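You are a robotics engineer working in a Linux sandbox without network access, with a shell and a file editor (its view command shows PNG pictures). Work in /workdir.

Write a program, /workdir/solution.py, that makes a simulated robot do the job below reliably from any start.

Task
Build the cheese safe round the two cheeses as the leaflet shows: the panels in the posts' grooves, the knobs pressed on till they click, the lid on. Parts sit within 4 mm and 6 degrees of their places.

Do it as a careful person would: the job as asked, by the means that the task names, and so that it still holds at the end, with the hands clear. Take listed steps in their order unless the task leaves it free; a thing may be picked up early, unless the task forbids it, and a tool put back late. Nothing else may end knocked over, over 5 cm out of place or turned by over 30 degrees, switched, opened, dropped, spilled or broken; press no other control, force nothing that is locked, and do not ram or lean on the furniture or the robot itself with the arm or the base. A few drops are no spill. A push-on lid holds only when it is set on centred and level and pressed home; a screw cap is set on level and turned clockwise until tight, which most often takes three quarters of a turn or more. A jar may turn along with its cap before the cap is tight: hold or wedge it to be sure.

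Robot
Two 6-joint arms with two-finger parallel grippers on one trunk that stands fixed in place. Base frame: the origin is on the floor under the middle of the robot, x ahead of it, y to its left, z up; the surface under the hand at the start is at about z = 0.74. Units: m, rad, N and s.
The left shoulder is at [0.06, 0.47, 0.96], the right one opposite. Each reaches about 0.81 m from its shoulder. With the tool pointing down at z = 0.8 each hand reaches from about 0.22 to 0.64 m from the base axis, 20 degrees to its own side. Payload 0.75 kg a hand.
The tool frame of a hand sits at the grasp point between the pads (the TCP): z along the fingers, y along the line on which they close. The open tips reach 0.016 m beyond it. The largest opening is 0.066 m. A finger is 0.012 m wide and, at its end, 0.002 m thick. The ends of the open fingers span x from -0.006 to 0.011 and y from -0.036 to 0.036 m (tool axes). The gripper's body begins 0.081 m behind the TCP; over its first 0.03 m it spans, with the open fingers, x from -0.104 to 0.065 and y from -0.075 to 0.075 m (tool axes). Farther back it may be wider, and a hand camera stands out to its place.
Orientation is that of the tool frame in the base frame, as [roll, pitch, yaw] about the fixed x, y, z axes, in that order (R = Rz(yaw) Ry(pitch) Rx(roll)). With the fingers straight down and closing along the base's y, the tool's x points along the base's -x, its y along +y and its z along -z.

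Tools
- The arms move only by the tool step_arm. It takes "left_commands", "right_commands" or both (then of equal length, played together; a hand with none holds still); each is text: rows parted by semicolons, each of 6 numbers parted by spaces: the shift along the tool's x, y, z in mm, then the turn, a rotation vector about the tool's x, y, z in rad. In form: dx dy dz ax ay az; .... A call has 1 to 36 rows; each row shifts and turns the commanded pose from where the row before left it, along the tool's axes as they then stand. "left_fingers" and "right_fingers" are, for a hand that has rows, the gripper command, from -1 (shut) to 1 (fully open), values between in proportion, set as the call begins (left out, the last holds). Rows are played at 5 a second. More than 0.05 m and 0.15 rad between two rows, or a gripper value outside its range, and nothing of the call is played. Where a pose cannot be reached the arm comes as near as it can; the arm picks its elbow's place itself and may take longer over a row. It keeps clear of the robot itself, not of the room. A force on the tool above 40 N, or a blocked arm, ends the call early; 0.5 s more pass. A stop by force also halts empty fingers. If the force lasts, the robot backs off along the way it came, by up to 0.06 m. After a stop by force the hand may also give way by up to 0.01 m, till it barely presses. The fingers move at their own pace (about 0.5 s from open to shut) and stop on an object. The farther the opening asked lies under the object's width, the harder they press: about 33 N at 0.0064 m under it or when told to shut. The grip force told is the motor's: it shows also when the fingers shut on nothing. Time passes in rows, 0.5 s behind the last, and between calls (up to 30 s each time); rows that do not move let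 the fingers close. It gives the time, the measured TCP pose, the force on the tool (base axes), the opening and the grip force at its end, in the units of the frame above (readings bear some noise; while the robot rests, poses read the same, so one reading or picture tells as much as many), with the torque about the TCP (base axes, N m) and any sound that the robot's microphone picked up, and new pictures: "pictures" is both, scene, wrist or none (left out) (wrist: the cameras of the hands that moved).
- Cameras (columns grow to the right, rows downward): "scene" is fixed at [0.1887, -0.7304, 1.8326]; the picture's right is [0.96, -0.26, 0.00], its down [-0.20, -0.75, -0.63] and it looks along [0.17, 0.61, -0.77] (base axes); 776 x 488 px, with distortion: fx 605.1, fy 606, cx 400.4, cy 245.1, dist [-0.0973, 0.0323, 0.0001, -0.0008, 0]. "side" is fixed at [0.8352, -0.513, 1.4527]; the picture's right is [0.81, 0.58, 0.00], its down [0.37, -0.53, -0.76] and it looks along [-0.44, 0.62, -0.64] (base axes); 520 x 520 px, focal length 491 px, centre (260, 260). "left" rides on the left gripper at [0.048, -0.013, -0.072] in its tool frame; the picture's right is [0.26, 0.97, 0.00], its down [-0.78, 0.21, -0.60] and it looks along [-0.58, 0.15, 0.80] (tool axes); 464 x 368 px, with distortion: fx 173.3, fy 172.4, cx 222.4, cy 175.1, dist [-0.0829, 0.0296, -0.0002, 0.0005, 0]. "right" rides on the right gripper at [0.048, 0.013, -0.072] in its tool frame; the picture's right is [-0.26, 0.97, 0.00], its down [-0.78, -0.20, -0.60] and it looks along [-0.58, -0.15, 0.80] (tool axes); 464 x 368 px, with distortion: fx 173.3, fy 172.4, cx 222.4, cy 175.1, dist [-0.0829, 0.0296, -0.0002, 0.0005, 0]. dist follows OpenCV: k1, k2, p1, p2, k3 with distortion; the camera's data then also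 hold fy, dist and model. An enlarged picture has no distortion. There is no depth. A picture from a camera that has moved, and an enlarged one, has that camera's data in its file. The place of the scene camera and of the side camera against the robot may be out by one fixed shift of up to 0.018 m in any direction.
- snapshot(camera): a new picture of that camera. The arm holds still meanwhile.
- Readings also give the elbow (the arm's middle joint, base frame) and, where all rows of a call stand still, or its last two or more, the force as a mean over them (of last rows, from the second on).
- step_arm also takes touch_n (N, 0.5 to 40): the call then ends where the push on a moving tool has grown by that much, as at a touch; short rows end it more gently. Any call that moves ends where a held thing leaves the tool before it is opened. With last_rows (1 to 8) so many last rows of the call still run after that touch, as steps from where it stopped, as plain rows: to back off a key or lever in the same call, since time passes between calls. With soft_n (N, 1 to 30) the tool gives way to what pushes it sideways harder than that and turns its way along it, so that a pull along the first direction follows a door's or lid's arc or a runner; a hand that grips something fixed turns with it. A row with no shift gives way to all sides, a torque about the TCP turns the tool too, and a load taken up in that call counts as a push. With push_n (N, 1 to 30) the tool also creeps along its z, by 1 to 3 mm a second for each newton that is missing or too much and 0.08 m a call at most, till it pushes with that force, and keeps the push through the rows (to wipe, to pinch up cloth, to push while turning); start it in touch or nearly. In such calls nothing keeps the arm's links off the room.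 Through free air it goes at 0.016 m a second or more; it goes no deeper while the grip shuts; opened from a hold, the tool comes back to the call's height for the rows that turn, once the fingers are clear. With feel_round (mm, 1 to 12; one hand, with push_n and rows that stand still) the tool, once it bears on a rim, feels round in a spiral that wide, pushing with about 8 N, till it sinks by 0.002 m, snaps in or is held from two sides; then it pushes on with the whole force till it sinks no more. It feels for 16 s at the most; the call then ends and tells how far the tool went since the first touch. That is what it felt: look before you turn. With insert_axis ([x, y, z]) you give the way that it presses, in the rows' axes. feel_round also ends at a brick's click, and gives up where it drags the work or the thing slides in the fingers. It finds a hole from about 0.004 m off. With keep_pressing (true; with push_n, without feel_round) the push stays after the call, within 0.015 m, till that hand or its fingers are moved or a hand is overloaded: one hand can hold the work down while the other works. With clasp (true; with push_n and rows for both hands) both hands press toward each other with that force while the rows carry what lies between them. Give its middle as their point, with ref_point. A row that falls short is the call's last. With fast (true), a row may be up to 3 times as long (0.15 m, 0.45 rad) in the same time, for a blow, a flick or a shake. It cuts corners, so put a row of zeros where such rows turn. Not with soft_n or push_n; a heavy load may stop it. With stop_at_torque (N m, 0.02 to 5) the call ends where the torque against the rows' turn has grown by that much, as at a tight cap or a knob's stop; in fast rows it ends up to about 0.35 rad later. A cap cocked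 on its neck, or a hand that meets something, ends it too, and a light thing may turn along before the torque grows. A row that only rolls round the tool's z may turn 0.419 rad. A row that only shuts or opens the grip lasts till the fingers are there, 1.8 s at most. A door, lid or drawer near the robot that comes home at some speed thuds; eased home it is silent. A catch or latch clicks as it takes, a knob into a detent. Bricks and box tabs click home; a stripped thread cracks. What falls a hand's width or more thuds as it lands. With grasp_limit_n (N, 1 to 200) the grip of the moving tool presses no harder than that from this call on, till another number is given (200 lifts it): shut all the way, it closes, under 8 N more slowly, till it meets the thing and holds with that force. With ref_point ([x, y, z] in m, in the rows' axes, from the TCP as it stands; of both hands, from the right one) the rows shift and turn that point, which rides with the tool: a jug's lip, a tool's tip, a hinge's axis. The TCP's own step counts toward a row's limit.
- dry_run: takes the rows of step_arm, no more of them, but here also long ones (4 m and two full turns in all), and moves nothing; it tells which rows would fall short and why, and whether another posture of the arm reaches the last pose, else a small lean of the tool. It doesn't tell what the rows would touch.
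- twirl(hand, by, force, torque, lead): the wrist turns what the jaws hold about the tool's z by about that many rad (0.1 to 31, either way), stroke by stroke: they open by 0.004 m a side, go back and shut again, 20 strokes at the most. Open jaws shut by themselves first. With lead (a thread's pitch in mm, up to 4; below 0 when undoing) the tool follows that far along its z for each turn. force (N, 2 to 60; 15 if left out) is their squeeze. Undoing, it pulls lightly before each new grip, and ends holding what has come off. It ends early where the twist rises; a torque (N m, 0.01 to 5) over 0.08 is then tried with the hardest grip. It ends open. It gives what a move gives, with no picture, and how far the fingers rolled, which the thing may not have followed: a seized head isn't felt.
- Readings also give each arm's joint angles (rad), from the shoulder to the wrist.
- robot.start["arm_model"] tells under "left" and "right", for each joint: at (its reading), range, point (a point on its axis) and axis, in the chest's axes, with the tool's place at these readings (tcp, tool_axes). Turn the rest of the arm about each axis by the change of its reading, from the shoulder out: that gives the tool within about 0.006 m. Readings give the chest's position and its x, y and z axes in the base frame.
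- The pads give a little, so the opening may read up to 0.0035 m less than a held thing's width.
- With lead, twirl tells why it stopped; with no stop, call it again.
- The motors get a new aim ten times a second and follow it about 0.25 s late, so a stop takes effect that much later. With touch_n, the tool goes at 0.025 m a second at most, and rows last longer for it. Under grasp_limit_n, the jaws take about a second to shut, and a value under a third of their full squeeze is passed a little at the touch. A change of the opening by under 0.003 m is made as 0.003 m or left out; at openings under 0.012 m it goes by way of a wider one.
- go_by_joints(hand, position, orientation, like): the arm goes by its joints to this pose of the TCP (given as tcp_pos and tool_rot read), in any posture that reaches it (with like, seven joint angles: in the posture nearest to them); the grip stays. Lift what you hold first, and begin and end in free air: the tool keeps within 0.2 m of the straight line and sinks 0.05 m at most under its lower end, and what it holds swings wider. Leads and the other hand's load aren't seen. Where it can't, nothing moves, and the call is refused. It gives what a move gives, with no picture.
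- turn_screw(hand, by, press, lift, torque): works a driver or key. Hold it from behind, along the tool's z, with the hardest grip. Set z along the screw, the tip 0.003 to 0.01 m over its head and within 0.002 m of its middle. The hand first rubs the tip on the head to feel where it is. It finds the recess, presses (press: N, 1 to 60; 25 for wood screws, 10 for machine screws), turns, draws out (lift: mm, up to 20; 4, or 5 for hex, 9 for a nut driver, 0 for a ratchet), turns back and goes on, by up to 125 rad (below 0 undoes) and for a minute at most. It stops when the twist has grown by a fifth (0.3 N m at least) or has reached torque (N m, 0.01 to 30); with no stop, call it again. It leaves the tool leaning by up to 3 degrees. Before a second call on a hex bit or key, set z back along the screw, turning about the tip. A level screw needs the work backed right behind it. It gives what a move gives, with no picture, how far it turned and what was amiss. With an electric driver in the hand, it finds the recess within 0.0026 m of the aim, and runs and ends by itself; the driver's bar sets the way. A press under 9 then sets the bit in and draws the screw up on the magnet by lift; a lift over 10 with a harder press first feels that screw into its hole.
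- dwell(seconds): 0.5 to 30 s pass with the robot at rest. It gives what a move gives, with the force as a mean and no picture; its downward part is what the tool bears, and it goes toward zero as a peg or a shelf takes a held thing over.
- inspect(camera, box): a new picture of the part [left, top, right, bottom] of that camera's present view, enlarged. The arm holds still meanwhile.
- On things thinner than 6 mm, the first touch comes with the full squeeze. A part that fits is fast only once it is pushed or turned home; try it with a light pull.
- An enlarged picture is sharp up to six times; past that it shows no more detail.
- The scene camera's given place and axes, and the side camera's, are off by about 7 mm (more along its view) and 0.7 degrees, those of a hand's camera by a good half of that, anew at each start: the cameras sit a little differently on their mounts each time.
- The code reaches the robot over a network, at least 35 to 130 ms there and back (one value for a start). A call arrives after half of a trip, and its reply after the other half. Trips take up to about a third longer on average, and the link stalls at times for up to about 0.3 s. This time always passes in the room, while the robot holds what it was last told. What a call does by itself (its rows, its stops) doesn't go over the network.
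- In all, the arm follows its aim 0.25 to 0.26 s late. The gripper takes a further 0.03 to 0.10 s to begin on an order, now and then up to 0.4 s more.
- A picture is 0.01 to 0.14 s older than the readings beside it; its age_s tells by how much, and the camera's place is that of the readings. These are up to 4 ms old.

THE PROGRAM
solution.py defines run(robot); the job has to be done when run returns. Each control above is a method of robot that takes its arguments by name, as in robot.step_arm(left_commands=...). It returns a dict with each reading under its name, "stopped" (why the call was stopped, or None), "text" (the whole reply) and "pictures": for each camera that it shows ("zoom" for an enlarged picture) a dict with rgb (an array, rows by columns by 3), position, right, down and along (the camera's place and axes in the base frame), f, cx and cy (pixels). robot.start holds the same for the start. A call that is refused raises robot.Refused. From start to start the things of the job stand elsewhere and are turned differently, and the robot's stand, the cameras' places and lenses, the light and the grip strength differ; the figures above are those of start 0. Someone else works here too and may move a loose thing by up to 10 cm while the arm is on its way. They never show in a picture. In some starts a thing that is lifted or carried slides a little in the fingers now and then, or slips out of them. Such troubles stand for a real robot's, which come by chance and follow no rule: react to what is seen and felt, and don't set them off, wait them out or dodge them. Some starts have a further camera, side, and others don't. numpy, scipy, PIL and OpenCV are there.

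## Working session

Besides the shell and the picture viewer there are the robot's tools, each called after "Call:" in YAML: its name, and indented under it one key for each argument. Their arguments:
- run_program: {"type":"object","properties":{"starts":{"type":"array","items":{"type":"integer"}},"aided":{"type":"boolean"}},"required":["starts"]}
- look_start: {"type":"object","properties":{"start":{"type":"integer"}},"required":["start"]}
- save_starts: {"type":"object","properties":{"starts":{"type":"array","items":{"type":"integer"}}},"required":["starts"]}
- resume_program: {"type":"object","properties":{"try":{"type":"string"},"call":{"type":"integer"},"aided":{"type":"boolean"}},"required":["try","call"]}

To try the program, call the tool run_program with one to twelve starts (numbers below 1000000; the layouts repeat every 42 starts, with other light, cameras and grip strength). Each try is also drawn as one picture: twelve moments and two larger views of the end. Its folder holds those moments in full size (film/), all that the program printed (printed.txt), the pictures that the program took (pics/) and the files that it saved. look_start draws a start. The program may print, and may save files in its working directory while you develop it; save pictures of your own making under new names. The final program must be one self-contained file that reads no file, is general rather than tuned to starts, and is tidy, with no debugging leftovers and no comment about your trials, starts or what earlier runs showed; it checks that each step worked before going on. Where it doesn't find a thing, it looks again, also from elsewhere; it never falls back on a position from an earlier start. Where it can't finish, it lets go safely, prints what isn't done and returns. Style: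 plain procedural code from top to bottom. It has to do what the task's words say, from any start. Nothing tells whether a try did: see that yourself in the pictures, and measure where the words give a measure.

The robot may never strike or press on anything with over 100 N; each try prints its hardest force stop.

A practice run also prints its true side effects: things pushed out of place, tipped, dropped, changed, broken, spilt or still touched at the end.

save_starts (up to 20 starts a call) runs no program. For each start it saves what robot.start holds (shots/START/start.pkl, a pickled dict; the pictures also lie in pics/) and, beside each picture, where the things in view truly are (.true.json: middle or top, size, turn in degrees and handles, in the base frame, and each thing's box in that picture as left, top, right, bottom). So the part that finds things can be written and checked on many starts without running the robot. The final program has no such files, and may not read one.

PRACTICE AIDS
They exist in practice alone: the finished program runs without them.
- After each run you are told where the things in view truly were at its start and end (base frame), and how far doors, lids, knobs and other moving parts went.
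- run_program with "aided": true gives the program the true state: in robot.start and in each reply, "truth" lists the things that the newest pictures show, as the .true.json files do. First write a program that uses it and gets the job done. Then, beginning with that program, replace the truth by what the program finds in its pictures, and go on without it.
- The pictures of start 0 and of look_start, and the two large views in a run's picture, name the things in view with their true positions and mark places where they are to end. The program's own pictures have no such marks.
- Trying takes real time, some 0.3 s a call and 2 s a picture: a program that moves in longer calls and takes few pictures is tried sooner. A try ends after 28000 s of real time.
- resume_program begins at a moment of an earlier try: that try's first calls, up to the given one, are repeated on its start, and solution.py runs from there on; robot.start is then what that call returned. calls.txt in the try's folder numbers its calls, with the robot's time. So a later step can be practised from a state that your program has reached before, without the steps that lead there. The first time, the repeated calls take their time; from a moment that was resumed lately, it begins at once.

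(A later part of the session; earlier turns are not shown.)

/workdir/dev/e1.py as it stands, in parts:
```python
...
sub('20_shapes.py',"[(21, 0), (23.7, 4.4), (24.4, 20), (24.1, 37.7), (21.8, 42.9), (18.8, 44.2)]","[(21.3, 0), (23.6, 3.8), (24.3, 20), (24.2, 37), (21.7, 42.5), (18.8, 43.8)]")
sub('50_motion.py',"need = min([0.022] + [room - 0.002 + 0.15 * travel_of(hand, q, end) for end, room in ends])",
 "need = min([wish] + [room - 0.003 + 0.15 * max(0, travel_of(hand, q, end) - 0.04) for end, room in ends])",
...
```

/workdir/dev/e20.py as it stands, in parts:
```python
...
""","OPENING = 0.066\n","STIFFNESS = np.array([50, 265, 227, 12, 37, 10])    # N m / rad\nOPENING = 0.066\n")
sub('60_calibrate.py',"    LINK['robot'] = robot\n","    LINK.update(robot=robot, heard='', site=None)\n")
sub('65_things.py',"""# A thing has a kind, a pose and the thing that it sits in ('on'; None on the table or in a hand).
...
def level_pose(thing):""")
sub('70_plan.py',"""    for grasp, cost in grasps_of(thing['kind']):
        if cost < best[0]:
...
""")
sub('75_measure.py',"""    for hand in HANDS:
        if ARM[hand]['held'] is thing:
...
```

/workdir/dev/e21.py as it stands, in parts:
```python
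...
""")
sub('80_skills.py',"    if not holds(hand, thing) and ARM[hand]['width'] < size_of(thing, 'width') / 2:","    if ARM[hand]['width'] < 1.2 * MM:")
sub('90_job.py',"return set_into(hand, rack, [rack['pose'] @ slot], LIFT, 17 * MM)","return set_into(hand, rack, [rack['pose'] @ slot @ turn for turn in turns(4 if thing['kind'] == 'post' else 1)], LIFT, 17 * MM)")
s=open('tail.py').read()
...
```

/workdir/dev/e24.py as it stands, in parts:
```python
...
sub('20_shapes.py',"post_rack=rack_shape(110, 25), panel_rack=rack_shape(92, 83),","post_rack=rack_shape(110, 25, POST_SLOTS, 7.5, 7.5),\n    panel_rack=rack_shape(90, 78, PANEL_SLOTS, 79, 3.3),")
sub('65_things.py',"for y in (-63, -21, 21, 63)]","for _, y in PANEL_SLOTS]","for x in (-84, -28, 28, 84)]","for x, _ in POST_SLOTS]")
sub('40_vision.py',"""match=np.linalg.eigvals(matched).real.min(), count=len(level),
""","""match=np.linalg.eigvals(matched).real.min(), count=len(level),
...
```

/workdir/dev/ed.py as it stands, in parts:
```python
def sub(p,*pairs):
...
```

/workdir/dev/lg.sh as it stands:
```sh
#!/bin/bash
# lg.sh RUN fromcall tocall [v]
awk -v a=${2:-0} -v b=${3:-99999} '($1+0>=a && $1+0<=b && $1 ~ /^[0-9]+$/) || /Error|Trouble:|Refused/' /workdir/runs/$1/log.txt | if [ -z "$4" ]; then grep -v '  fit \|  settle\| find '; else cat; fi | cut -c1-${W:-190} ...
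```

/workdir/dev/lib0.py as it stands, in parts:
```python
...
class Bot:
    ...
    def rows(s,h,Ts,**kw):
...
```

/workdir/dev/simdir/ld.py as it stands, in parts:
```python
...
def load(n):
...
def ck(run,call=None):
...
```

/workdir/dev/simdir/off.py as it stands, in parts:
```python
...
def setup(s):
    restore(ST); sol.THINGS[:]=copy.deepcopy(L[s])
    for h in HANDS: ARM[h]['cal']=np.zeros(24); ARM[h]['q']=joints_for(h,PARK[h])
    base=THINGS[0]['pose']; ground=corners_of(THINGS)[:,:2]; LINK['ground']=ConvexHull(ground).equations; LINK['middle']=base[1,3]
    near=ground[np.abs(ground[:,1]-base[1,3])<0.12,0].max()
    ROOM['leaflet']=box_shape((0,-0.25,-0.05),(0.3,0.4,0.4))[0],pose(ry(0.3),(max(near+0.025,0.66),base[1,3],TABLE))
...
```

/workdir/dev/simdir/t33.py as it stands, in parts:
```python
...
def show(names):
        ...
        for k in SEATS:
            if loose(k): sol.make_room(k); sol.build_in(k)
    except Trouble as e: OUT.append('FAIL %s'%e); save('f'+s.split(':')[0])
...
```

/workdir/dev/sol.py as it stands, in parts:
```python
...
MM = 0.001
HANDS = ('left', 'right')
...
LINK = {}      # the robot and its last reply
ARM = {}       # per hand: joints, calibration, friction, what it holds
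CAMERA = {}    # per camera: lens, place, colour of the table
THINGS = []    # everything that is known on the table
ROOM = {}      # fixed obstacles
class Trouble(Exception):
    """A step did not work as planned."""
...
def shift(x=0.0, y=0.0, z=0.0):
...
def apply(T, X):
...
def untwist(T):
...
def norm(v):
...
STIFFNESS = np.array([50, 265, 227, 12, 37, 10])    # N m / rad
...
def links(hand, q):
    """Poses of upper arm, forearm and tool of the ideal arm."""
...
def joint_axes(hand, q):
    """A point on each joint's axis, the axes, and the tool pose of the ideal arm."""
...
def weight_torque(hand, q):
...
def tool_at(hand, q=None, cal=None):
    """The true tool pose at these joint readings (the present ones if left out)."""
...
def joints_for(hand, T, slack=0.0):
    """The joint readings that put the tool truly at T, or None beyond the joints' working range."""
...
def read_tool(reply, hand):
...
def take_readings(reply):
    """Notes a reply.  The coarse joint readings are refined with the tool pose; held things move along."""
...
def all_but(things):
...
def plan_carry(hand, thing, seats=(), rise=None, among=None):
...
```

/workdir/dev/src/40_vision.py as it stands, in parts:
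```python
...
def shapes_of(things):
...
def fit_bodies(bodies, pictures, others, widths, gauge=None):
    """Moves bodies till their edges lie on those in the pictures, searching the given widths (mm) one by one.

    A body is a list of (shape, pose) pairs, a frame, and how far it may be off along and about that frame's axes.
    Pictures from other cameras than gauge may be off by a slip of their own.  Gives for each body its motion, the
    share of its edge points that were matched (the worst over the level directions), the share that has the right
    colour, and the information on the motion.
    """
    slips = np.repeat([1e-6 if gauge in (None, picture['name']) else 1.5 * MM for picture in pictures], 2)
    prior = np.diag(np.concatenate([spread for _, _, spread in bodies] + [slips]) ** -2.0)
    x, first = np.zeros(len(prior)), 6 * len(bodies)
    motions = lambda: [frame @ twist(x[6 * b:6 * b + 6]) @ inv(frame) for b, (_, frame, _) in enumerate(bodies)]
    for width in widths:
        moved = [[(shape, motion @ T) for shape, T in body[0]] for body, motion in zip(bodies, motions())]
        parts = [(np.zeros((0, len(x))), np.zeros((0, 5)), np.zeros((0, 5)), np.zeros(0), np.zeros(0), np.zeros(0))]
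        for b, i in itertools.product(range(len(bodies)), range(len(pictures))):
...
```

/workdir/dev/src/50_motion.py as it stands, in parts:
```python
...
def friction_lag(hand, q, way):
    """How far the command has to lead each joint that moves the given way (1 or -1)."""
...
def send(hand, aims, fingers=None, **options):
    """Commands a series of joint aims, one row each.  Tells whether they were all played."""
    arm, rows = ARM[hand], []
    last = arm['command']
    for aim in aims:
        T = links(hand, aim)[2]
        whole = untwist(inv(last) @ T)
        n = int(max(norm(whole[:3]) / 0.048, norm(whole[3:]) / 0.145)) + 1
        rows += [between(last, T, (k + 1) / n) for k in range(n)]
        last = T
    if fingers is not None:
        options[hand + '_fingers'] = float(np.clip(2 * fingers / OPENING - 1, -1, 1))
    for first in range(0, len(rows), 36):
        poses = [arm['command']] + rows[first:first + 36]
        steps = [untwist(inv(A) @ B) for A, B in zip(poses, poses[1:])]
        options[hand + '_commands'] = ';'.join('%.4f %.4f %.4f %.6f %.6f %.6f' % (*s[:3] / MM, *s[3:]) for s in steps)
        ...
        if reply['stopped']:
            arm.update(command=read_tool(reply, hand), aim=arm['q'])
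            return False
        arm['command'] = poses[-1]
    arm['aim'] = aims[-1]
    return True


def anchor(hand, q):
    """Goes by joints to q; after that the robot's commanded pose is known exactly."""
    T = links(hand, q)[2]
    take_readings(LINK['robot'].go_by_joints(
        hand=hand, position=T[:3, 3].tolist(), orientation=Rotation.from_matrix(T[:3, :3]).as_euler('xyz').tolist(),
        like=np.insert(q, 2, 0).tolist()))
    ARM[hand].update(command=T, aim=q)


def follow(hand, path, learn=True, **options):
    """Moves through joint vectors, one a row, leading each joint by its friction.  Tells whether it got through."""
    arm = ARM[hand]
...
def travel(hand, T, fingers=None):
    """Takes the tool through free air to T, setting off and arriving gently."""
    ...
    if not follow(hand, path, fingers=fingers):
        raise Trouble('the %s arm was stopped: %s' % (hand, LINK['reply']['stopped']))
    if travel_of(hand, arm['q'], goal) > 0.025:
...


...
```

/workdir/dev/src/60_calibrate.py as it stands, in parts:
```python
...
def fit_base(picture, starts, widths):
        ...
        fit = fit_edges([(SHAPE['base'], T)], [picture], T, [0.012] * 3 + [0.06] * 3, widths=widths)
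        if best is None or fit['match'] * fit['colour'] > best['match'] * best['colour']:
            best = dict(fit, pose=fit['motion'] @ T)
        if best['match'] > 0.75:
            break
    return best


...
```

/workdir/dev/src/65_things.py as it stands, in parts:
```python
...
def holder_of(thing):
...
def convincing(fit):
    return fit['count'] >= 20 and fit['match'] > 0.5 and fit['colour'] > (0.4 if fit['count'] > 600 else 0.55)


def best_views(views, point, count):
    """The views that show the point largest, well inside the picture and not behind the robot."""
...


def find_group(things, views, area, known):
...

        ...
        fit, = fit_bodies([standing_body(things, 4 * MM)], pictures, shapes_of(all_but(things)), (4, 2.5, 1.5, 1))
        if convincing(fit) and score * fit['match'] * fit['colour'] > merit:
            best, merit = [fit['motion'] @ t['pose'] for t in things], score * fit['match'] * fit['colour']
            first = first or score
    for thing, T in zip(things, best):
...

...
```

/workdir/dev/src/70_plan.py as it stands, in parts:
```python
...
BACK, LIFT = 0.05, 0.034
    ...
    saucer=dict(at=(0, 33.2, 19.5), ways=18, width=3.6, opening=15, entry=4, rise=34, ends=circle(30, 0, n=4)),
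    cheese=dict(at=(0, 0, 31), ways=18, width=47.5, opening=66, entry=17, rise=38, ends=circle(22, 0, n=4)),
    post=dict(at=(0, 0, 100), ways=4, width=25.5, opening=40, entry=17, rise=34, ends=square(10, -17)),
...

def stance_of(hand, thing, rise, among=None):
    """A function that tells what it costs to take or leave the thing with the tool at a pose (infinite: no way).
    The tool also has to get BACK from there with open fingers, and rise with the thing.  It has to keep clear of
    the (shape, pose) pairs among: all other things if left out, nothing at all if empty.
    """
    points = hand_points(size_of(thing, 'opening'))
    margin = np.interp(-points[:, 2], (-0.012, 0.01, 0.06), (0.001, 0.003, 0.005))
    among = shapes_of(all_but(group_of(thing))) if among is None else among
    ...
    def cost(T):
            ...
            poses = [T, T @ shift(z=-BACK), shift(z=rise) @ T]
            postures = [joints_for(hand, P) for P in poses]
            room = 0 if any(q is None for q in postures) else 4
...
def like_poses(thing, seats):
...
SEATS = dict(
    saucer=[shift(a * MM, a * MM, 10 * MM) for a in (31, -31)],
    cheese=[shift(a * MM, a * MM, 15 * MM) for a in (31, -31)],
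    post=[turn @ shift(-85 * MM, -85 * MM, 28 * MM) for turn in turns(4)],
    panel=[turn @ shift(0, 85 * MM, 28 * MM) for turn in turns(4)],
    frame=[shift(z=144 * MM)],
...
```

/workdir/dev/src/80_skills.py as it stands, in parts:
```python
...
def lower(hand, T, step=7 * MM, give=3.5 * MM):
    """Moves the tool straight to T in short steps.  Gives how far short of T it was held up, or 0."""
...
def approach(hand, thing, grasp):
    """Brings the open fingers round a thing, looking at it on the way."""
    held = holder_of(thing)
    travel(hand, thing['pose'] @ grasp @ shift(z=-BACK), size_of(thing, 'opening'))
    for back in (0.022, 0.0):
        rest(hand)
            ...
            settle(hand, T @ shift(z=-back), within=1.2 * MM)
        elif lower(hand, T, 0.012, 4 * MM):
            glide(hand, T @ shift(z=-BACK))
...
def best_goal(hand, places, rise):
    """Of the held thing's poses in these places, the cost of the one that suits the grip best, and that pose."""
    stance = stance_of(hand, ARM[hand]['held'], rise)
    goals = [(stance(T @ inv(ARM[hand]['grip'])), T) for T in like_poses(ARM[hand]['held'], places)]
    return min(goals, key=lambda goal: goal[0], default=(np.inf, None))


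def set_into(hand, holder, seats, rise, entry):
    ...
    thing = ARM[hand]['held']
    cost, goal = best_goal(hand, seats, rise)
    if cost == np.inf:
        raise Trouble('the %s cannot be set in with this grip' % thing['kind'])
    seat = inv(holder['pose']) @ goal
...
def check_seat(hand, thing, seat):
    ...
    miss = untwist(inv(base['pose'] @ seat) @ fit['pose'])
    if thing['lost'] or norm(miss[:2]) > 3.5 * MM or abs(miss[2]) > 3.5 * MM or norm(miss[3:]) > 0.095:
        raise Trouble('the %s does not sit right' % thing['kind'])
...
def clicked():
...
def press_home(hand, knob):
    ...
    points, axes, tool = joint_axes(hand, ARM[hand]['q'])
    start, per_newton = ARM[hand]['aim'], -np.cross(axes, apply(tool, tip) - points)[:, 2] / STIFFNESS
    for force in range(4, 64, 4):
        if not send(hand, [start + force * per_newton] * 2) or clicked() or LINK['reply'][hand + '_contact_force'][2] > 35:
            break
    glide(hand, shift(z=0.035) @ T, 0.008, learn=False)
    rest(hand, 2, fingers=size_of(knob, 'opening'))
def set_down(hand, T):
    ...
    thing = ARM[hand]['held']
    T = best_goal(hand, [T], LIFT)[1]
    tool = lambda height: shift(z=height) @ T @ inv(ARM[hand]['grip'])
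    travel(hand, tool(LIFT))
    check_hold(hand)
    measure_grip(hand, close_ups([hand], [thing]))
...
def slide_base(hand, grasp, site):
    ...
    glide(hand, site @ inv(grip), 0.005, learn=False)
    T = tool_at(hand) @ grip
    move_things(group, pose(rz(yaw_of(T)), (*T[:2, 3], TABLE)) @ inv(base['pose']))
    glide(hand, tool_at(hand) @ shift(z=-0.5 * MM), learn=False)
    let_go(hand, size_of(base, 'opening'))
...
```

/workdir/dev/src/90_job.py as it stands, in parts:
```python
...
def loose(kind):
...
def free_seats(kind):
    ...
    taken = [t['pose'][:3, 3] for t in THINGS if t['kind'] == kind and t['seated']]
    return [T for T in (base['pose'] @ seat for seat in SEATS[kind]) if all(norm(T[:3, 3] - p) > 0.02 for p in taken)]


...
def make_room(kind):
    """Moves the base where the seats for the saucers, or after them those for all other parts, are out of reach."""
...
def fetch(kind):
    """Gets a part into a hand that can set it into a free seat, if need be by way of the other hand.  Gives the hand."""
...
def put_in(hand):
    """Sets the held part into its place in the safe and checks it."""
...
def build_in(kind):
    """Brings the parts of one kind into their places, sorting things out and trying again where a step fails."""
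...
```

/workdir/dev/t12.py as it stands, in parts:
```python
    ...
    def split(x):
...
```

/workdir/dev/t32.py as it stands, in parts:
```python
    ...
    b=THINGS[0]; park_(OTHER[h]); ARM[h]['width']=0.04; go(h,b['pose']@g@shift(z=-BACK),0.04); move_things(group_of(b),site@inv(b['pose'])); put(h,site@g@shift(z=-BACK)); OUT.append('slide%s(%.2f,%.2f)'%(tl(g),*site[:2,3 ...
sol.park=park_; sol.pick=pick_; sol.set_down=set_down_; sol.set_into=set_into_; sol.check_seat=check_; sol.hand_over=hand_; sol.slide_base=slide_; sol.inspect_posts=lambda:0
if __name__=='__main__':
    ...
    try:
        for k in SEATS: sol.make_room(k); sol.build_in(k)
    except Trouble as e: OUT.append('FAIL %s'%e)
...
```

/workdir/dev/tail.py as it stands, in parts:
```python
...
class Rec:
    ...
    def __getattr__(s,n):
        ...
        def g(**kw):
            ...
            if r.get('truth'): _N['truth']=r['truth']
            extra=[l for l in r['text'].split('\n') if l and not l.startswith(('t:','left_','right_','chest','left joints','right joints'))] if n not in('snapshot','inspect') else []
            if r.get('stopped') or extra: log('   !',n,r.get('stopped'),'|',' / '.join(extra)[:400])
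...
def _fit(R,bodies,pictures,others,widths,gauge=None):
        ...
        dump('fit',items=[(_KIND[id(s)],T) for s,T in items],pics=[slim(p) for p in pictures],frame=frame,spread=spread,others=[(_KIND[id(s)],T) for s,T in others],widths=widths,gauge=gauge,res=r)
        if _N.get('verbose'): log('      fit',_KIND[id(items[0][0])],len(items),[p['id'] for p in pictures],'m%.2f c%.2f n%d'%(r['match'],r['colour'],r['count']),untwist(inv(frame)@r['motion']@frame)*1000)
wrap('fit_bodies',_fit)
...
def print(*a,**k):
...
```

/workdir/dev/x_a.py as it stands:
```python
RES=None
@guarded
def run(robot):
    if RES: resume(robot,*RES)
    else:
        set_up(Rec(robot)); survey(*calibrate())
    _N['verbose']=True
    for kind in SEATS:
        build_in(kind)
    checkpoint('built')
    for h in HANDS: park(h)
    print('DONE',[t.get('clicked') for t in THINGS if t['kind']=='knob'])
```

```bash
cd /workdir/dev; cat > t47.py <<'EOF'
from ld import *
run=sys.argv[1]; D=load(run); ck(run); q0=None
np.set_printoptions(precision=1)
for e in D:
    if e['tag']=='step' and int(sys.argv[2])<=e['call']<=int(sys.argv[3]):
        h=e['hand']
        if q0 is None: q0=e['q']; print(q0.round(2).tolist())
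        print(e['call'],tool_at(h,e['q'])[:3,3]*1000,'q',(e['q']-q0)*1000,'aim-q',(e['aim']-e['q'])*1000,'F',np.array(e['F']))
print(ARM['left']['lag']*1000)
EOF
python t47.py 017_start10 222 231; python t47.py 017_start10 556 561; python sf.py 017_start6 723:0 920:1
```

```text
[-0.3, 0.77, 1.3, -0.29, 0.93, -0.57]
222 [575.7 674.9 796.2] q [0. 0. 0. 0. 0. 0.] aim-q [-1.8 15.5 -7.4  5.6 -0.7 -6.6] F [-11.8  -4.1   2.9]
223 [573.3 676.1 790.4] q [ -3.6  10.4  -0.1   1.4   0.1 -14.4] aim-q [ 0.6 17.7 -0.1 -3.8 -0.8  2.5] F [-3.5 -1.8  3.1]
224 [572.1 677.3 788.3] q [ -3.2  13.9   2.4 -11.   -1.7  -5.1] aim-q [ 2.7 16.5  4.7  3.7  1.   2.2] F [2.5 0.7 3.8]
225 [572.2 675.5 793.7] q [-2.1  2.7  2.6 -0.7  9.3 -1.5] aim-q [  3.6 -31.1   9.3   3.8  -0.4  -1.4] F [15.8  5.1 -5.8]
226 [572.  675.  792.6] q [-1.8  2.   8.1 -0.3  2.  -7.2] aim-q [ 4.3 16.8  8.3 -0.8 -1.9  0.6] F [2.6 0.8 4.2]
227 [572.5 675.6 789. ] q [-1.6 12.2  2.3 -4.   0.2 -3.1] aim-q [ 4.1 17.2 -6.  -0.2 -1.5 -1.6] F [-13.7  -4.7   2.2]
228 [572.5 675.6 789. ] q [-1.6 12.2  2.3 -4.   0.2 -3.1] aim-q [ 4.1 17.2 -6.  -0.2 -1.5 -1.6] F [-13.4  -3.6   3.2]
230 [574.7 677.1 782.3] q [ -2.1  30.2  -6.8 -11.2 -12.   -1.3] aim-q [ -5.4  19.4 -12.4   6.8  -0.9  -5.4] F [-12.6  -4.6   3.6]
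231 [571.6 671.6 823.2] q [  3.1 -60.7  15.3  11.8  45.1  -7.1] aim-q [  5.8 -27.2   5.5  -1.1   6.9  -0.7] F [15.9  4.7 -5.4]
[[  1.7  19.7 -13.8  16.   12.   -1.7]
 [  3.   14.7 -13.6   6.6  13.6  -0.5]]
[0.09, 0.49, 1.73, -0.02, 0.94, -0.07]
556 [498.4 435.4 815.5] q [0. 0. 0. 0. 0. 0.] aim-q [ -0.9 -29.7   4.7  19.5   1.8 -10.8] F [13.7 -0.1 -6.1]
557 [497.8 433.7 814.8] q [ -2.3   1.4   0.3  17.4   0.3 -12.2] aim-q [ 1.4 11.6 -6.5 13.6  9.7 -7.9] F [-9.1 -0.5  1.6]
558 [498.6 433.7 811. ] q [ -1.9  10.2   0.3  15.6  -9.6 -10. ] aim-q [ 8.4 14.2 -7.3  8.8  2.9 -3.7] F [-7.5  1.7  3.7]
559 [497.7 433.5 805. ] q [  0.   19.1   9.2  11.5 -29.1  -3.4] aim-q [  6.2  16.    0.8  12.6   7.9 -10.2] F [ 1.7 -0.5  3.4]
560 [498.6 433.6 800.1] q [  0.8  30.9   8.5   8.3 -41.6  -0.1] aim-q [  5.4  15.1  -9.1  15.6   6.1 -13.5] F [-7.4  0.7  2.7]
561 [500.6 433.7 795.3] q [  0.6  45.5   1.8   6.6 -50.3  -3.4] aim-q [ -1.5  11.6  -2.3  16.9   0.6 -14.1] F [-12.2   0.2   1.2]
[[  1.7  19.7 -13.8  16.   12.   -1.7]
 [  3.   14.7 -13.6   6.6  13.6  -0.5]]
```

View /workdir/dev/m1.png

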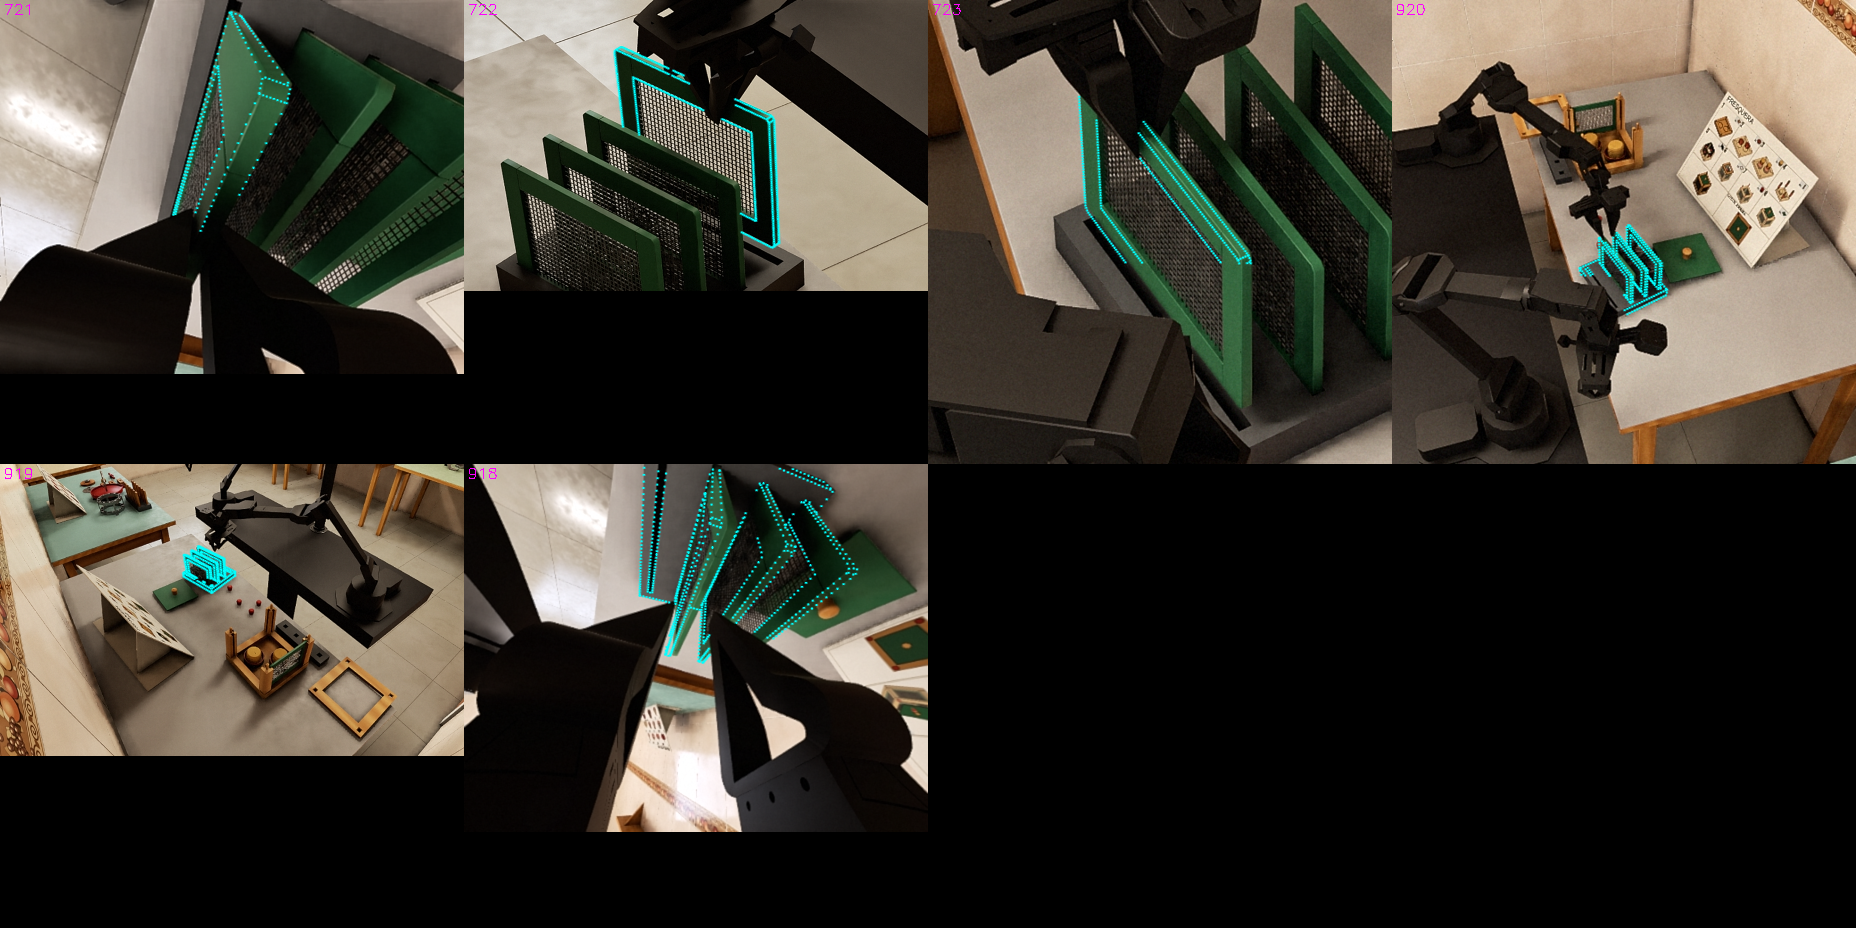

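```bash
cd /workdir/dev; cat > t49.py <<'EOF'
from ld import *
np.set_printoptions(precision=0)
for s in (1,3,4,6,7,8,9,10):
    run='017_start%d'%s; ck(run); print(s,(ARM['left']['lag']*1000).ravel(),(ARM['right']['lag']*1000).ravel(),list(CAMERA))
EOF
python t49.py; grep -h "cal left 1[12]\|cal right 1[01]" ../runs/017_start*/log.txt | awk '{printf "%s %s %s | ",$4,$5,$7}'; grep -c "no sight" ../runs/017_start*/log.txt | cut -d: -f2 | tr '\n' ' '; W=130 bash lg.sh 017_start6 712 735 v | grep -v "settle\|run_path" | tail -22
```

```text
1 [-2.  5. -3. -4. -4. -6.  0.  4. -4.  5. -1.  2.] [-3.  3. -3.  3. -4. -5. -2. -2.  1.  8. -2. -2.] ['scene', 'right', 'left', 'side']
3 [-4. 18. -2.  3. -3. -4.  2. 14.  3.  3. -3. -1.] [  3.  -3. -10.  -7.   5.   6.   7.   0.  -8.  -3.   4.  12.] ['scene', 'right', 'left', 'side']
4 [ -0.   3. -17.   2.  15.   3.   1.   3. -22.   6.  16.  12.] [ 1. -2. -0. -6. -2.  0. -0. -3. -1.  2. -1.  4.] ['scene', 'right', 'left', 'side']
6 [-2. -6.  0. -1. -8. -6. -4.  1.  9.  4. -7. -3.] [ 1. -8. -1. -1. -0.  1. -6. -4.  5.  5. -1. -3.] ['scene', 'right', 'left', 'side']
7 [ -1.  10.  -9.  -4.  -5.   0.  11.   8. -17.  -0.   2.  14.] [ 5. -2. -0.  1.  1.  4.  5. -2. -5.  8.  2.  8.] ['scene', 'right', 'left', 'side']
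8 [-1. -1. -9. -6.  4. -0. -1.  0.  1. -1.  4. -1.] [-1.  1. -5. -2. -2. -3.  4.  2. -6.  2. -0.  6.] ['scene', 'right', 'left', 'side']
9 [ 5. -0.  2. -4. -4.  4.  1. -9. -6.  2.  3.  7.] [ -1.   7.  -9.  -5.   3.  -1.   7.   3. -15.   0.   3.  11.] ['scene', 'right', 'left', 'side']
10 [  2.  20. -14.  16.  12.  -2.   3.  15. -14.   7.  14.  -0.] [ 4. -2. -6. -2.  4.  8.  2. -5.  3.  2. -1. 14.] ['scene', 'right', 'left', 'side']
left 11 0.6 | left 12 0.7 | right 11 0.7 | left 11 0.7 | left 12 0.7 | right 11 1.0 | left 11 0.5 | left 12 0.5 | right 11 0.6 | left 11 1.2 | left 12 1.7 | right 11 0.8 | left 11 0.8 | left 12 0.8 | right 11 0.8 | left 11 2.4 | left 12 3.1 | right 11 0.9 | left 11 1.1 | left 12 1.2 | right 11 0.5 | left 11 0.7 | left 12 0.7 | right 11 0.6 | 0 0 0 0 0 0 0 0  729 1030 fit panel 1 [727, 728, 729] m0.57 c0.78 n1213 [ -0. 0.4 1.1 -2.3 -75.5 -5.9]
 729 1030 fit panel 1 [727, 728, 729] m0.56 c0.78 n1213 [-0. 0.4 1.1 -1.9 84.2 -6.2]
 729 1030 fit panel 1 [727, 728, 729] m0.56 c0.78 n1213 [ -0. 0.4 1.1 -2.6 -195.4 -5.8]
 729 1030 fit panel 1 [727, 728, 729] m0.58 c0.78 n1213 [ -0. 0.4 1. -1.8 204.2 -6.3]
 729 1030 fit panel 1 [727, 728, 729] m0.58 c0.78 n1212 [-0. 0.4 -4.7 -1.9 4.3 -5.9]
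 729 1030 fit panel 1 [727, 728, 729] m0.58 c0.78 n1213 [ 0.5 0.4 -4.6 -2.1 -75.6 -5.7]
 729 1030 fit panel 1 [727, 728, 729] m0.58 c0.78 n1213 [-0.5 0.4 -4.6 -1.7 84.1 -5.9]
 729 1030 fit panel 1 [727, 728, 729] m0.59 c0.78 n1211 [ 1.2 0.4 -4.6 -2.3 -195.3 -5.6]
 729 1030 fit panel 1 [727, 728, 729] m0.58 c0.78 n1213 [ -1.2 0.4 -4.5 -1.5 204.2 -6. ]
 729 1030 fit panel 1 [727, 728, 729] m0.57 c0.78 n1211 [-5. 0.4 -1.8 -2. 4. -6. ]
 729 1030 fit panel 1 [727, 728, 729] m0.59 c0.78 n1213 [ -4.8 0.5 -2.1 -2.1 -75.6 -5.9]
 729 1030 fit panel 1 [727, 728, 729] m0.56 c0.78 n1214 [-5.3 0.4 -1.4 -2. 84.6 -6.1]
 729 1030 fit panel 1 [727, 728, 729] m0.57 c0.71 n1215 [ -4.5 0.5 -2.5 -1.2 -193.4 -5.9]
 729 1030 fit panel 1 [727, 728, 729] m0.56 c0.78 n1212 [ -5.6 0.4 -0.8 -1.7 204.7 -6.3]
 729 1030 fit panel 1 [727, 728, 729] m0.56 c0.78 n1213 [ 4.9 0.4 -1.9 -2. 4.7 -6. ]
 729 1030 fit panel 1 [727, 728, 729] m0.56 c0.78 n1214 [ 5.1 0.4 -1.5 -2.4 -75. -6. ]
 729 1030 fit panel 1 [727, 728, 729] m0.56 c0.78 n1212 [ 4.7 0.4 -2.2 -1.8 84.3 -6.1]
 729 1030 fit panel 1 [727, 728, 729] m0.58 c0.78 n1212 [ 5.4 0.4 -0.8 -2.6 -195.1 -5.8]
 729 1030 fit panel 1 [727, 728, 729] m0.59 c0.78 n1212 [ 4.3 0.4 -2.7 -1.4 203.9 -6.2]
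 729 1030 grip moved 2.1 w 4.8
 730 1030 fit base 9 [727, 728, 729, 730] m0.78 c0.80 n1870 [ 1.3 0.1 -0.9 -0.2 -0.2 -1.4]
 730 1030 fit panel 1 [727, 728, 729, 730] m0.56 c0.77 n1498 [-0.2 -0.5 -1.8 -2. -2.8 1.2]
```

```bash
cd /workdir/dev; cat > t50.py <<'EOF'
from ld import *
np.set_printoptions(precision=1)
for run in sys.argv[1:]:
    D=load(run); ck(run); rows=[]
    for e in D:
        if e['tag']=='step' and e['hand']=='left':
            P,A,T=joint_axes('left',e['q']); J=np.c_[np.cross(A,T[:3,3]-P),A]
            tau=-J@np.r_[e['F'],e['M']]; true_aim=e['q']+tau/STIFFNESS
            rows.append(np.r_[e['call'],(e['aim']-true_aim)*1000,weight_torque('left',e['q'])[[1,2,4]],untwist(inv(links('left',true_aim)[2])@links('left',e['aim'])[2])*1000])
    R=np.array(rows); print(run)
    for part in np.array_split(R,9): m=np.median(part,0); print('  %4d'%part[0,0],m[1:7],'g',m[7:10],'tool',m[10:])
EOF
python t50.py 017_start4 017_start10 017_start8
```

```text
017_start4
     3 [ -1.  -11.1  -4.2  -3.9  -8.8   2.2] g [6.7 3.5 0. ] tool [ -3.   -1.4  -5.7  -0.5 -18.8   0.5]
   196 [ -1.8 -11.2  -7.2  -0.1   2.3   1.1] g [8.8 3.3 0. ] tool [ -5.5   1.6  -8.1  -0.3 -20.2  -5.6]
   310 [-2.  -8.4 -3.9 -4.4 13.   1.2] g [7.9 3.2 0. ] tool [-3.2  0.2 -6.5  2.5 -7.4  1.9]
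   418 [ -4.4 -13.8 -13.   -2.6   0.7   2.4] g [5.7 3.3 0. ] tool [ -5.3   1.4  -9.   -0.4 -25.3  -3.1]
   576 [ -0.6 -11.6 -11.9  -3.1   4.8   4.5] g [5.7 3.4 0. ] tool [ -3.3  -2.1  -7.5  11.1 -16.7  -4.2]
   699 [  1.4 -19.3 -15.6  -5.9   1.4   3.1] g [8.9 4.  0.3] tool [ -6.8  -1.  -12.7  -5.4 -25.5   3.5]
   826 [  3.8  -9.4 -10.2  -8.5  -5.2   0.7] g [6.5 4.  0.3] tool [ -7.2  -1.   -6.1  -1.  -30.4   6.8]
  1031 [  2.1 -14.7 -12.4  -2.9   3.9   4.2] g [6.3 3.9 0.3] tool [ -6.   -1.6  -9.2   3.9 -27.4   1.2]
  1173 [  1.9 -10.9 -16.6  -5.5  12.3   6.6] g [6.6 4.  0.2] tool [-2.9 -2.3 -7.  -8.6 -1.3  2.7]
017_start10
     3 [ 1.7 -3.2 -2.3 -1.8  7.7  3.3] g [9.  3.6 0.1] tool [ 2.5 -1.8 -1.1  4.6  9.6  2.2]
   267 [  0.9 -10.7  -0.2  22.1  -6.1  -9.3] g [8.7 3.3 0. ] tool [ -2.6  -4.8  -4.6  20.  -17.2   2.8]
   469 [  1.5   2.4   0.6  17.1   0.3 -10.2] g [7.1 3.2 0.1] tool [-0.2 -2.6  1.3 10.6 -3.   3.8]
   686 [-2.3 -0.7 -0.5 17.7 -2.2 -6.3] g [8.9 3.8 0. ] tool [-1.2 -0.5 -0.1  7.6 -4.2  0.2]
   869 [-3.3  7.  -4.8 15.3 -2.4 -7.9] g [6.9 3.9 0.3] tool [-2.1 -0.2  2.   6.4 -2.7 -0.9]
  1018 [-1.4  6.6 -6.1 18.2  3.4 -5.9] g [7.7 3.8 0. ] tool [ -1.9   0.9   1.5  11.1 -10.9  -0.7]
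  1171 [-0.8 -0.6 -2.1 25.3 -3.9 -2.6] g [9.2 3.8 0. ] tool [ 0.2 -3.  -1.3 14.3  3.3  1.2]
  1322 [ -2.4 -12.3  -1.3  16.6  -2.3 -13.4] g [7.  3.8 0.1] tool [ -2.1  -1.8  -5.9  13.8 -14.9   5. ]
  1491 [  1.2   1.1 -16.3  20.8   0.4  -8. ] g [8.4 3.8 0.1] tool [ -4.4  -1.6  -5.1  11.3 -16.7   4.4]
017_start8
     3 [ -3.8 -10.   -6.4   2.2  -5.9   2.5] g [6.7 3.6 0.1] tool [ 3.2  3.7 -5.6 -2.9  9.  -0.4]
   154 [ -0.5 -17.4  -4.5  -4.   -6.8   1.2] g [9.2 3.5 0.2] tool [ -3.8   4.  -10.3  -0.6 -28.3  -2.7]
   236 [  4.9 -16.8   0.2  -1.   -4.4  -0.2] g [8.3 3.2 0. ] tool [ -3.5  -2.9  -9.1  10.7 -27.6   2.4]
   358 [  1.6 -18.6  -1.3  -1.4   0.   -1. ] g [8.4 3.2 0. ] tool [ -3.3  -0.3  -9.7   5.2 -27.8   1.9]
   468 [  1.1 -16.2  -5.3  -4.3  -1.3  -0.4] g [5.7 3.4 0. ] tool [ -2.5   1.5  -7.8  -6.9 -22.3   2.1]
   549 [ -1.6 -18.4  -5.4  -4.7   4.9   0.6] g [5.1 3.3 0. ] tool [ -2.   -0.3  -7.4   8.1 -18.4  -1.6]
   635 [  0.3 -21.8  -6.5  -6.5   3.8  -1.6] g [8.9 3.7 0.1] tool [ -3.1   0.6 -11.2   6.3 -18.8   0.5]
   716 [ -0.6 -17.9  -7.2  -6.1 -11.   -1. ] g [9.  4.  0.2] tool [ -4.    2.3 -11.9 -16.7 -11.3   1.7]
   863 [  0.3 -16.6  -1.4  -6.6   2.1  -0.9] g [9.7 4.  0.2] tool [ -4.6   0.9  -9.1 -12.6 -23.6   3.5]
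```

```bash
cd /workdir/dev && cat > e25.py <<'EOF'
from ed import *
sub('65_things.py',"    return fit['count'] >= 20 and fit['match'] > 0.5 and fit['colour'] > (0.4 if fit['count'] > 600 else 0.55)",
"""    matched = fit['match'] > 0.5 or fit['share'] > 0.72 and fit['count'] > 200
    return matched and fit['count'] >= 20 and fit['colour'] > (0.4 if fit['count'] > 600 else 0.55)""")
sub('75_measure.py',"""        if best is None or fit['match'] * fit['colour'] > best['match'] * best['colour']:
            best = fit
        if best['match'] > 0.7 and convincing(best):
""","""        if best is None or merit_of(fit) > merit_of(best):
            best = fit
        if best['match'] + best['share'] > 1.42 and convincing(best):
""")
sub('65_things.py',"def best_views(","""def merit_of(fit):
    return (fit['match'] + fit['share']) / 2 * fit['colour']


def best_views(""","""        if convincing(fit) and score * fit['match'] * fit['colour'] > merit:
            best, merit = [fit['motion'] @ t['pose'] for t in things], score * fit['match'] * fit['colour']
""","""        if convincing(fit) and score * merit_of(fit) > merit:
            best, merit = [fit['motion'] @ t['pose'] for t in things], score * merit_of(fit)
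""")
sub('40_vision.py',"""    share of its edge points that were matched (the worst over the level directions), the share that has the right
    colour, and the information on the motion.
""","""    share of its edge points that were matched (match is the worst over the level directions), the share that has
    the right colour, and the spread of the motion.
""")
sub('50_motion.py',"""            arm.update(command=read_tool(reply, hand), aim=arm['q'])
            return False
""","""            arm.update(command=read_tool(reply, hand), aim=arm['q'], stopped=reply['stopped'].split(';')[0])
            anchor(hand, arm['q'] + (friction_lag(hand, arm['q'], 1) + friction_lag(hand, arm['q'], -1)) / 2)
            return False
""","""    T = links(hand, q)[2]
    take_readings(LINK['robot'].go_by_joints(
        hand=hand, position=T[:3, 3].tolist(), orientation=Rotation.from_matrix(T[:3, :3]).as_euler('xyz').tolist(),
        like=np.insert(q, 2, 0).tolist()))
    ARM[hand].update(command=T, aim=q)
""","""    T = links(hand, q)[2]
    angles = Rotation.from_matrix(T[:3, :3]).as_euler('xyz')
    try:
        reply = take_readings(LINK['robot'].go_by_joints(
            hand=hand, position=T[:3, 3].tolist(), orientation=angles.tolist(), like=np.insert(q, 2, 0).tolist()))
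    except LINK['robot'].Refused:
        return
    ARM[hand].update(command=read_tool(reply, hand) if reply['stopped'] else T, aim=ARM[hand]['q'] if reply['stopped'] else q)
""","LINK['reply']['stopped']))","arm['stopped']))")
sub('60_calibrate.py',"""        T = tool_at(hand)
        anchor(""","""        T = tool_at(hand)
        ARM[hand].update(command=T, aim=ARM[hand]['q'])
        anchor(""")
sub('70_plan.py',"def stance_of(hand, thing, rise, among=None):","def stance_of(hand, thing, rise, among=None, slack=0.0):",
"""    the (shape, pose) pairs among: all other things if left out, nothing at all if empty.
""","""    the (shape, pose) pairs among: all other things if left out, nothing at all if empty.  With slack the joints may
    go that far beyond their working range, and the hand may come closer to things.
""","(0.001, 0.003, 0.005))","(0.001, 0.003, 0.005)) * (0.25 if slack else 1)","[joints_for(hand, P) for P in poses]","[joints_for(hand, P, slack) for P in poses]",
"opening=66, entry=17, rise=38","opening=66, entry=0, rise=38")
sub('80_skills.py',"""    stance = stance_of(hand, ARM[hand]['held'], rise)
    goals = [(stance(T @ inv(ARM[hand]['grip'])), T) for T in like_poses(ARM[hand]['held'], places)]
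    return min(goals, key=lambda goal: goal[0], default=(np.inf, None))
""","""    thing, goals = ARM[hand]['held'], [(np.inf, None)]
    for slack, extra in ((0.0, 0), (0.05, 2)):
        stance = stance_of(hand, thing, rise, slack=slack)
        goals += [(extra + stance(T @ inv(ARM[hand]['grip'])), T) for T in like_poses(thing, places)]
    return min(goals, key=lambda goal: goal[0])
""","""    cost, goal = best_goal(hand, seats, rise)
    if cost == np.inf:
""","""    goal = best_goal(hand, seats, rise)[1]
    if goal is None:
""","""    T = best_goal(hand, [T], LIFT)[1]
""","""    T = best_goal(hand, [T], LIFT)[1]
    if T is None:
        raise Trouble('the %s cannot be set down with this grip' % thing['kind'])
""","""    held = holder_of(thing)
    travel(""","""    held = holder_of(thing)
    anchor(hand, ARM[hand]['aim'])
    travel(""","lower(hand, T, 0.012, 4 * MM)","lower(hand, T, 0.012, 5.5 * MM)",
"""    start, per_newton = ARM[hand]['aim'], -np.cross(axes, apply(tool, tip) - points)[:, 2] / STIFFNESS
    for force in range(4, 64, 4):
        if not send(hand, [start + force * per_newton] * 2) or clicked() or LINK['reply'][hand + '_contact_force'][2] > 35:
            break
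""","""    q, lever = ARM[hand]['q'], -np.cross(axes, apply(tool, tip) - points)[:, 2]
    forth, back = friction_lag(hand, q, 1), friction_lag(hand, q, -1)
    start = q + (forth + back) / 2 + (forth - back) / 2 * np.clip(lever / 0.02, -1, 1)
    for force in range(3, 60, 3):
        if not send(hand, [start + force * lever / STIFFNESS] * 2) or clicked() or LINK['reply'][hand + '_contact_force'][2] > 34:
            break
""","""norm(miss[:2]) > 3.5 * MM or abs(miss[2]) > 3.5 * MM or norm(miss[3:]) > 0.095:""","""norm(miss[:2]) > 2.8 * MM or abs(miss[2]) > 3.2 * MM or norm(miss[3:]) > 0.09:""")
sub('90_job.py',"""    return [T for T in (base['pose'] @ seat for seat in SEATS[kind]) if all(norm(T[:3, 3] - p) > 0.02 for p in taken)]
""","""    seats = [T for T in (base['pose'] @ seat for seat in SEATS[kind]) if all(norm(T[:3, 3] - p) > 0.02 for p in taken)]
    if kind == 'cheese':
        saucers = [t['pose'][:3, 3] for t in THINGS if t['kind'] == 'saucer']
        seats = [shift(*min((p - T[:3, 3] for p in saucers), key=norm)[:2] / 2) @ T for T in seats]
    return seats
""")
s=open('tail.py').read()
s=s.replace("'m%.2f c%.2f n%d'%(r['match'],r['colour'],r['count'])","'m%.2f s%.2f c%.2f n%d'%(r['match'],r['share'],r['colour'],r['count'])")
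s=s.replace("'left joints','right joints'))]","'left joints','right joints','stops so far'))]")
open('tail.py','w').write(s)
s=open('off.py').read()
s=s.replace("    for h in HANDS: ARM[h]['cal']=","    for t in THINGS: t.update(seated=False,failed=[],lost=False,home=None)\n    LINK.update(site=None,heard='')\n    for h in HANDS: ARM[h]['cal']=")
open('off.py','w').write(s)
for f in ('t32.py','t33.py'):
    s=open(f).read()
    s=s.replace("for k in SEATS: sol.make_room(k); sol.build_in(k)","for k in SEATS: job(k)").replace("if loose(k): sol.make_room(k); sol.build_in(k)","job(k)")
    s=s.replace("sol.park=park_;","def job(k):\n    while loose(k): sol.make_room(k); sol.put_in(sol.fetch(k))\nsol.park=park_;")
    open(f,'w').write(s)
EOF
python e25.py; python build.py x_a.py; cat a.txt b.txt | sort -n | awk '{printf "%s:%s ",$1,$NF}'; echo; cat a.txt b.txt | sort -n | grep -o "^[0-9]*\|([1-9]\.[0-9])" | tr '\n' ' '; python -c "
from t33 import *
show(['f17'])"
```

```text
2216 lines
0:37s 1:57s 2:43s 3:49s 4:33s 5:43s 6:39s 7:36s 8:59s 9:42s 10:59s 11:51s 12:47s 13:51s 14:55s 15:124s 16:83s 17:722s 18:51s 19:139s 20:986s 21:656s 22:75s 23:61s 24:87s 25:52s 26:67s 27:704s 28:49s 29:46s 30:80s 31:53s 32:70s 33:65s 34:59s 35:50s 36:62s 37:47s 38:43s 39:53s 
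0 (1.1) 1 2 3 4 5 6 7 8 9 (1.0) 10 11 12 13 14 15 16 17 18 19 (1.5) 20 21 (1.4) 22 23 24 25 (1.4) 26 27 28 29 (1.5) 30 31 32 33 34 35 36 37 38 39 
```

View /workdir/dev/m1.png

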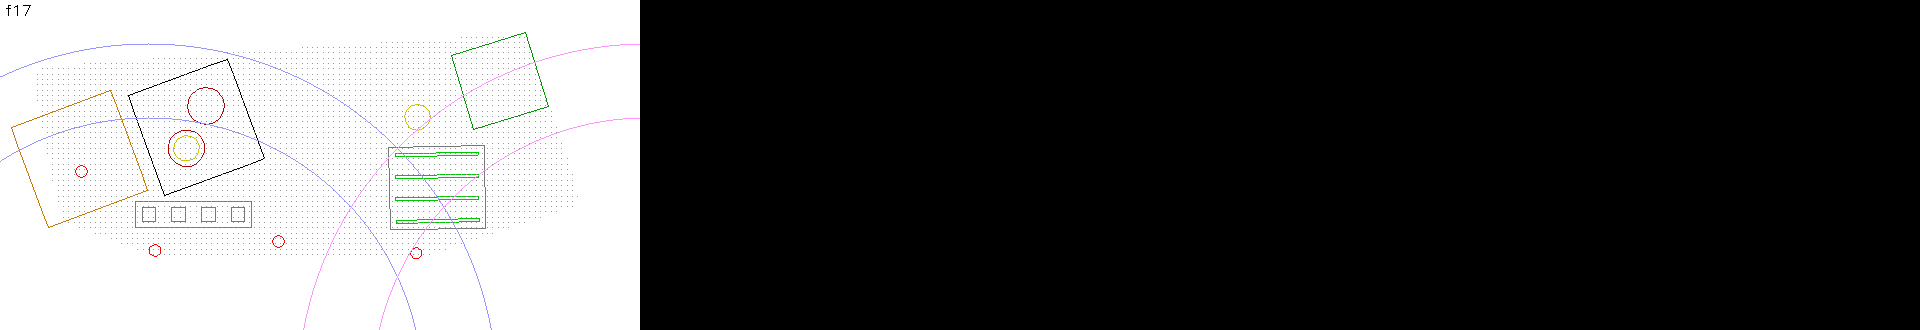

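```bash
cd /workdir/dev; cat a.txt b.txt | grep "^19 \|^25 \|^20 \|^29 " | cut -c1-330; cat > t51.py <<'EOF'
from t33 import *
back('f17')
for t in THINGS: t.update(seated=t['on'] is THINGS[0],failed=[],lost=False,home=None)
c=loose('cheese')[0]; print(c['pose'][:3,3],[ (t['kind'],t['pose'][:2,3]) for t in THINGS if t['kind'] in('lid','panel_rack')])
for h in HANDS:
    print(h,plan_carry(h,c)[0],plan_carry(h,c,among=[])[0])
    for k in ('lid','panel','knob'): print('  without',k,plan_carry(h,c,among=shapes_of([t for t in all_but([c]) if t['kind']!=k]))[0])
L0=ROOM.pop('leaflet'); print(plan_carry('right',c)[0],L0[1][:3,3])
EOF
python t51.py
```

```text
20 Lsa17 Lsa17 Lfr0>T slide0(0.49,0.43) Lkn0>T Rch30>T Lch0 Rch30>T Lch0 Lpo0 Lpo0 Lpo0 Lpo0 Lpa15 Lpa15 Lpa15 Lpa22 Lfr0 Lkn0 Lkn0 Lkn0 Lkn15 Lli42 986s
19 Lsa39(0.4) Lsa22(1.5) Lfr0>T slide15(0.57,0.22) slide0(0.58,0.32) Lfr0>T slide0(0.55,0.43) Lkn0>T Lkn15>T Lkn22>T Rch0>T Lch15 Rch0>T Lch15 Lpo0 Lpo0 Lpo0 Lpo15 Rpa55>H15 Rpa55>H15 Rpa55>H15 Rpa45>H30(0.5) Lfr0 Lkn0 Lkn0 Lkn15 Lkn15 Rli30>T Lli15 139s
25 Lsa17 Lsa22(0.2) Lfr0>T Lkn0>T slide0(0.48,0.06) slide0(0.52,0.32) Lkn47>T Lkn0>T Rch0>T Lch0 Rch15>T Lch0 Lpo0 Lpo0 Lpo0 Lpo15(0.3) Rpa55>H15 Rpa55>H15 Rpa55>H15 Lpa42(1.4) Lfr0 Lkn0 Lkn0 Lkn15 Lkn30(0.2) Rli15>T Lli0 52s
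29 Lsa22(0.2) Lsa22(0.7) Lfr0>T Lkn0>T slide15(0.52,0.23) Lkn15>T Rch0>T Lch0 Rch0>T Lch0 Lpo0 Lpo0 Lpo8 Lpo22 Rpa55>H15 Rpa55>H15 Rpa55>H15 Rpa35>H42(1.5) Lfr0 Lkn0 Lkn0 Lkn15 Lkn22(0.2) Rli15>T Lli0 46s
[ 0.58 -0.04  0.74] [('lid', array([ 0.65, -0.19])), ('panel_rack', array([ 0.45, -0.07]))]
left inf 1.8897949525705409
  without lid inf
  without panel 2.2266282940194344
  without knob inf
right inf 0.6126093596898254
  without lid inf
  without panel 0.6126093596898254
  without knob inf
inf [0.7  0.14 0.74]
```

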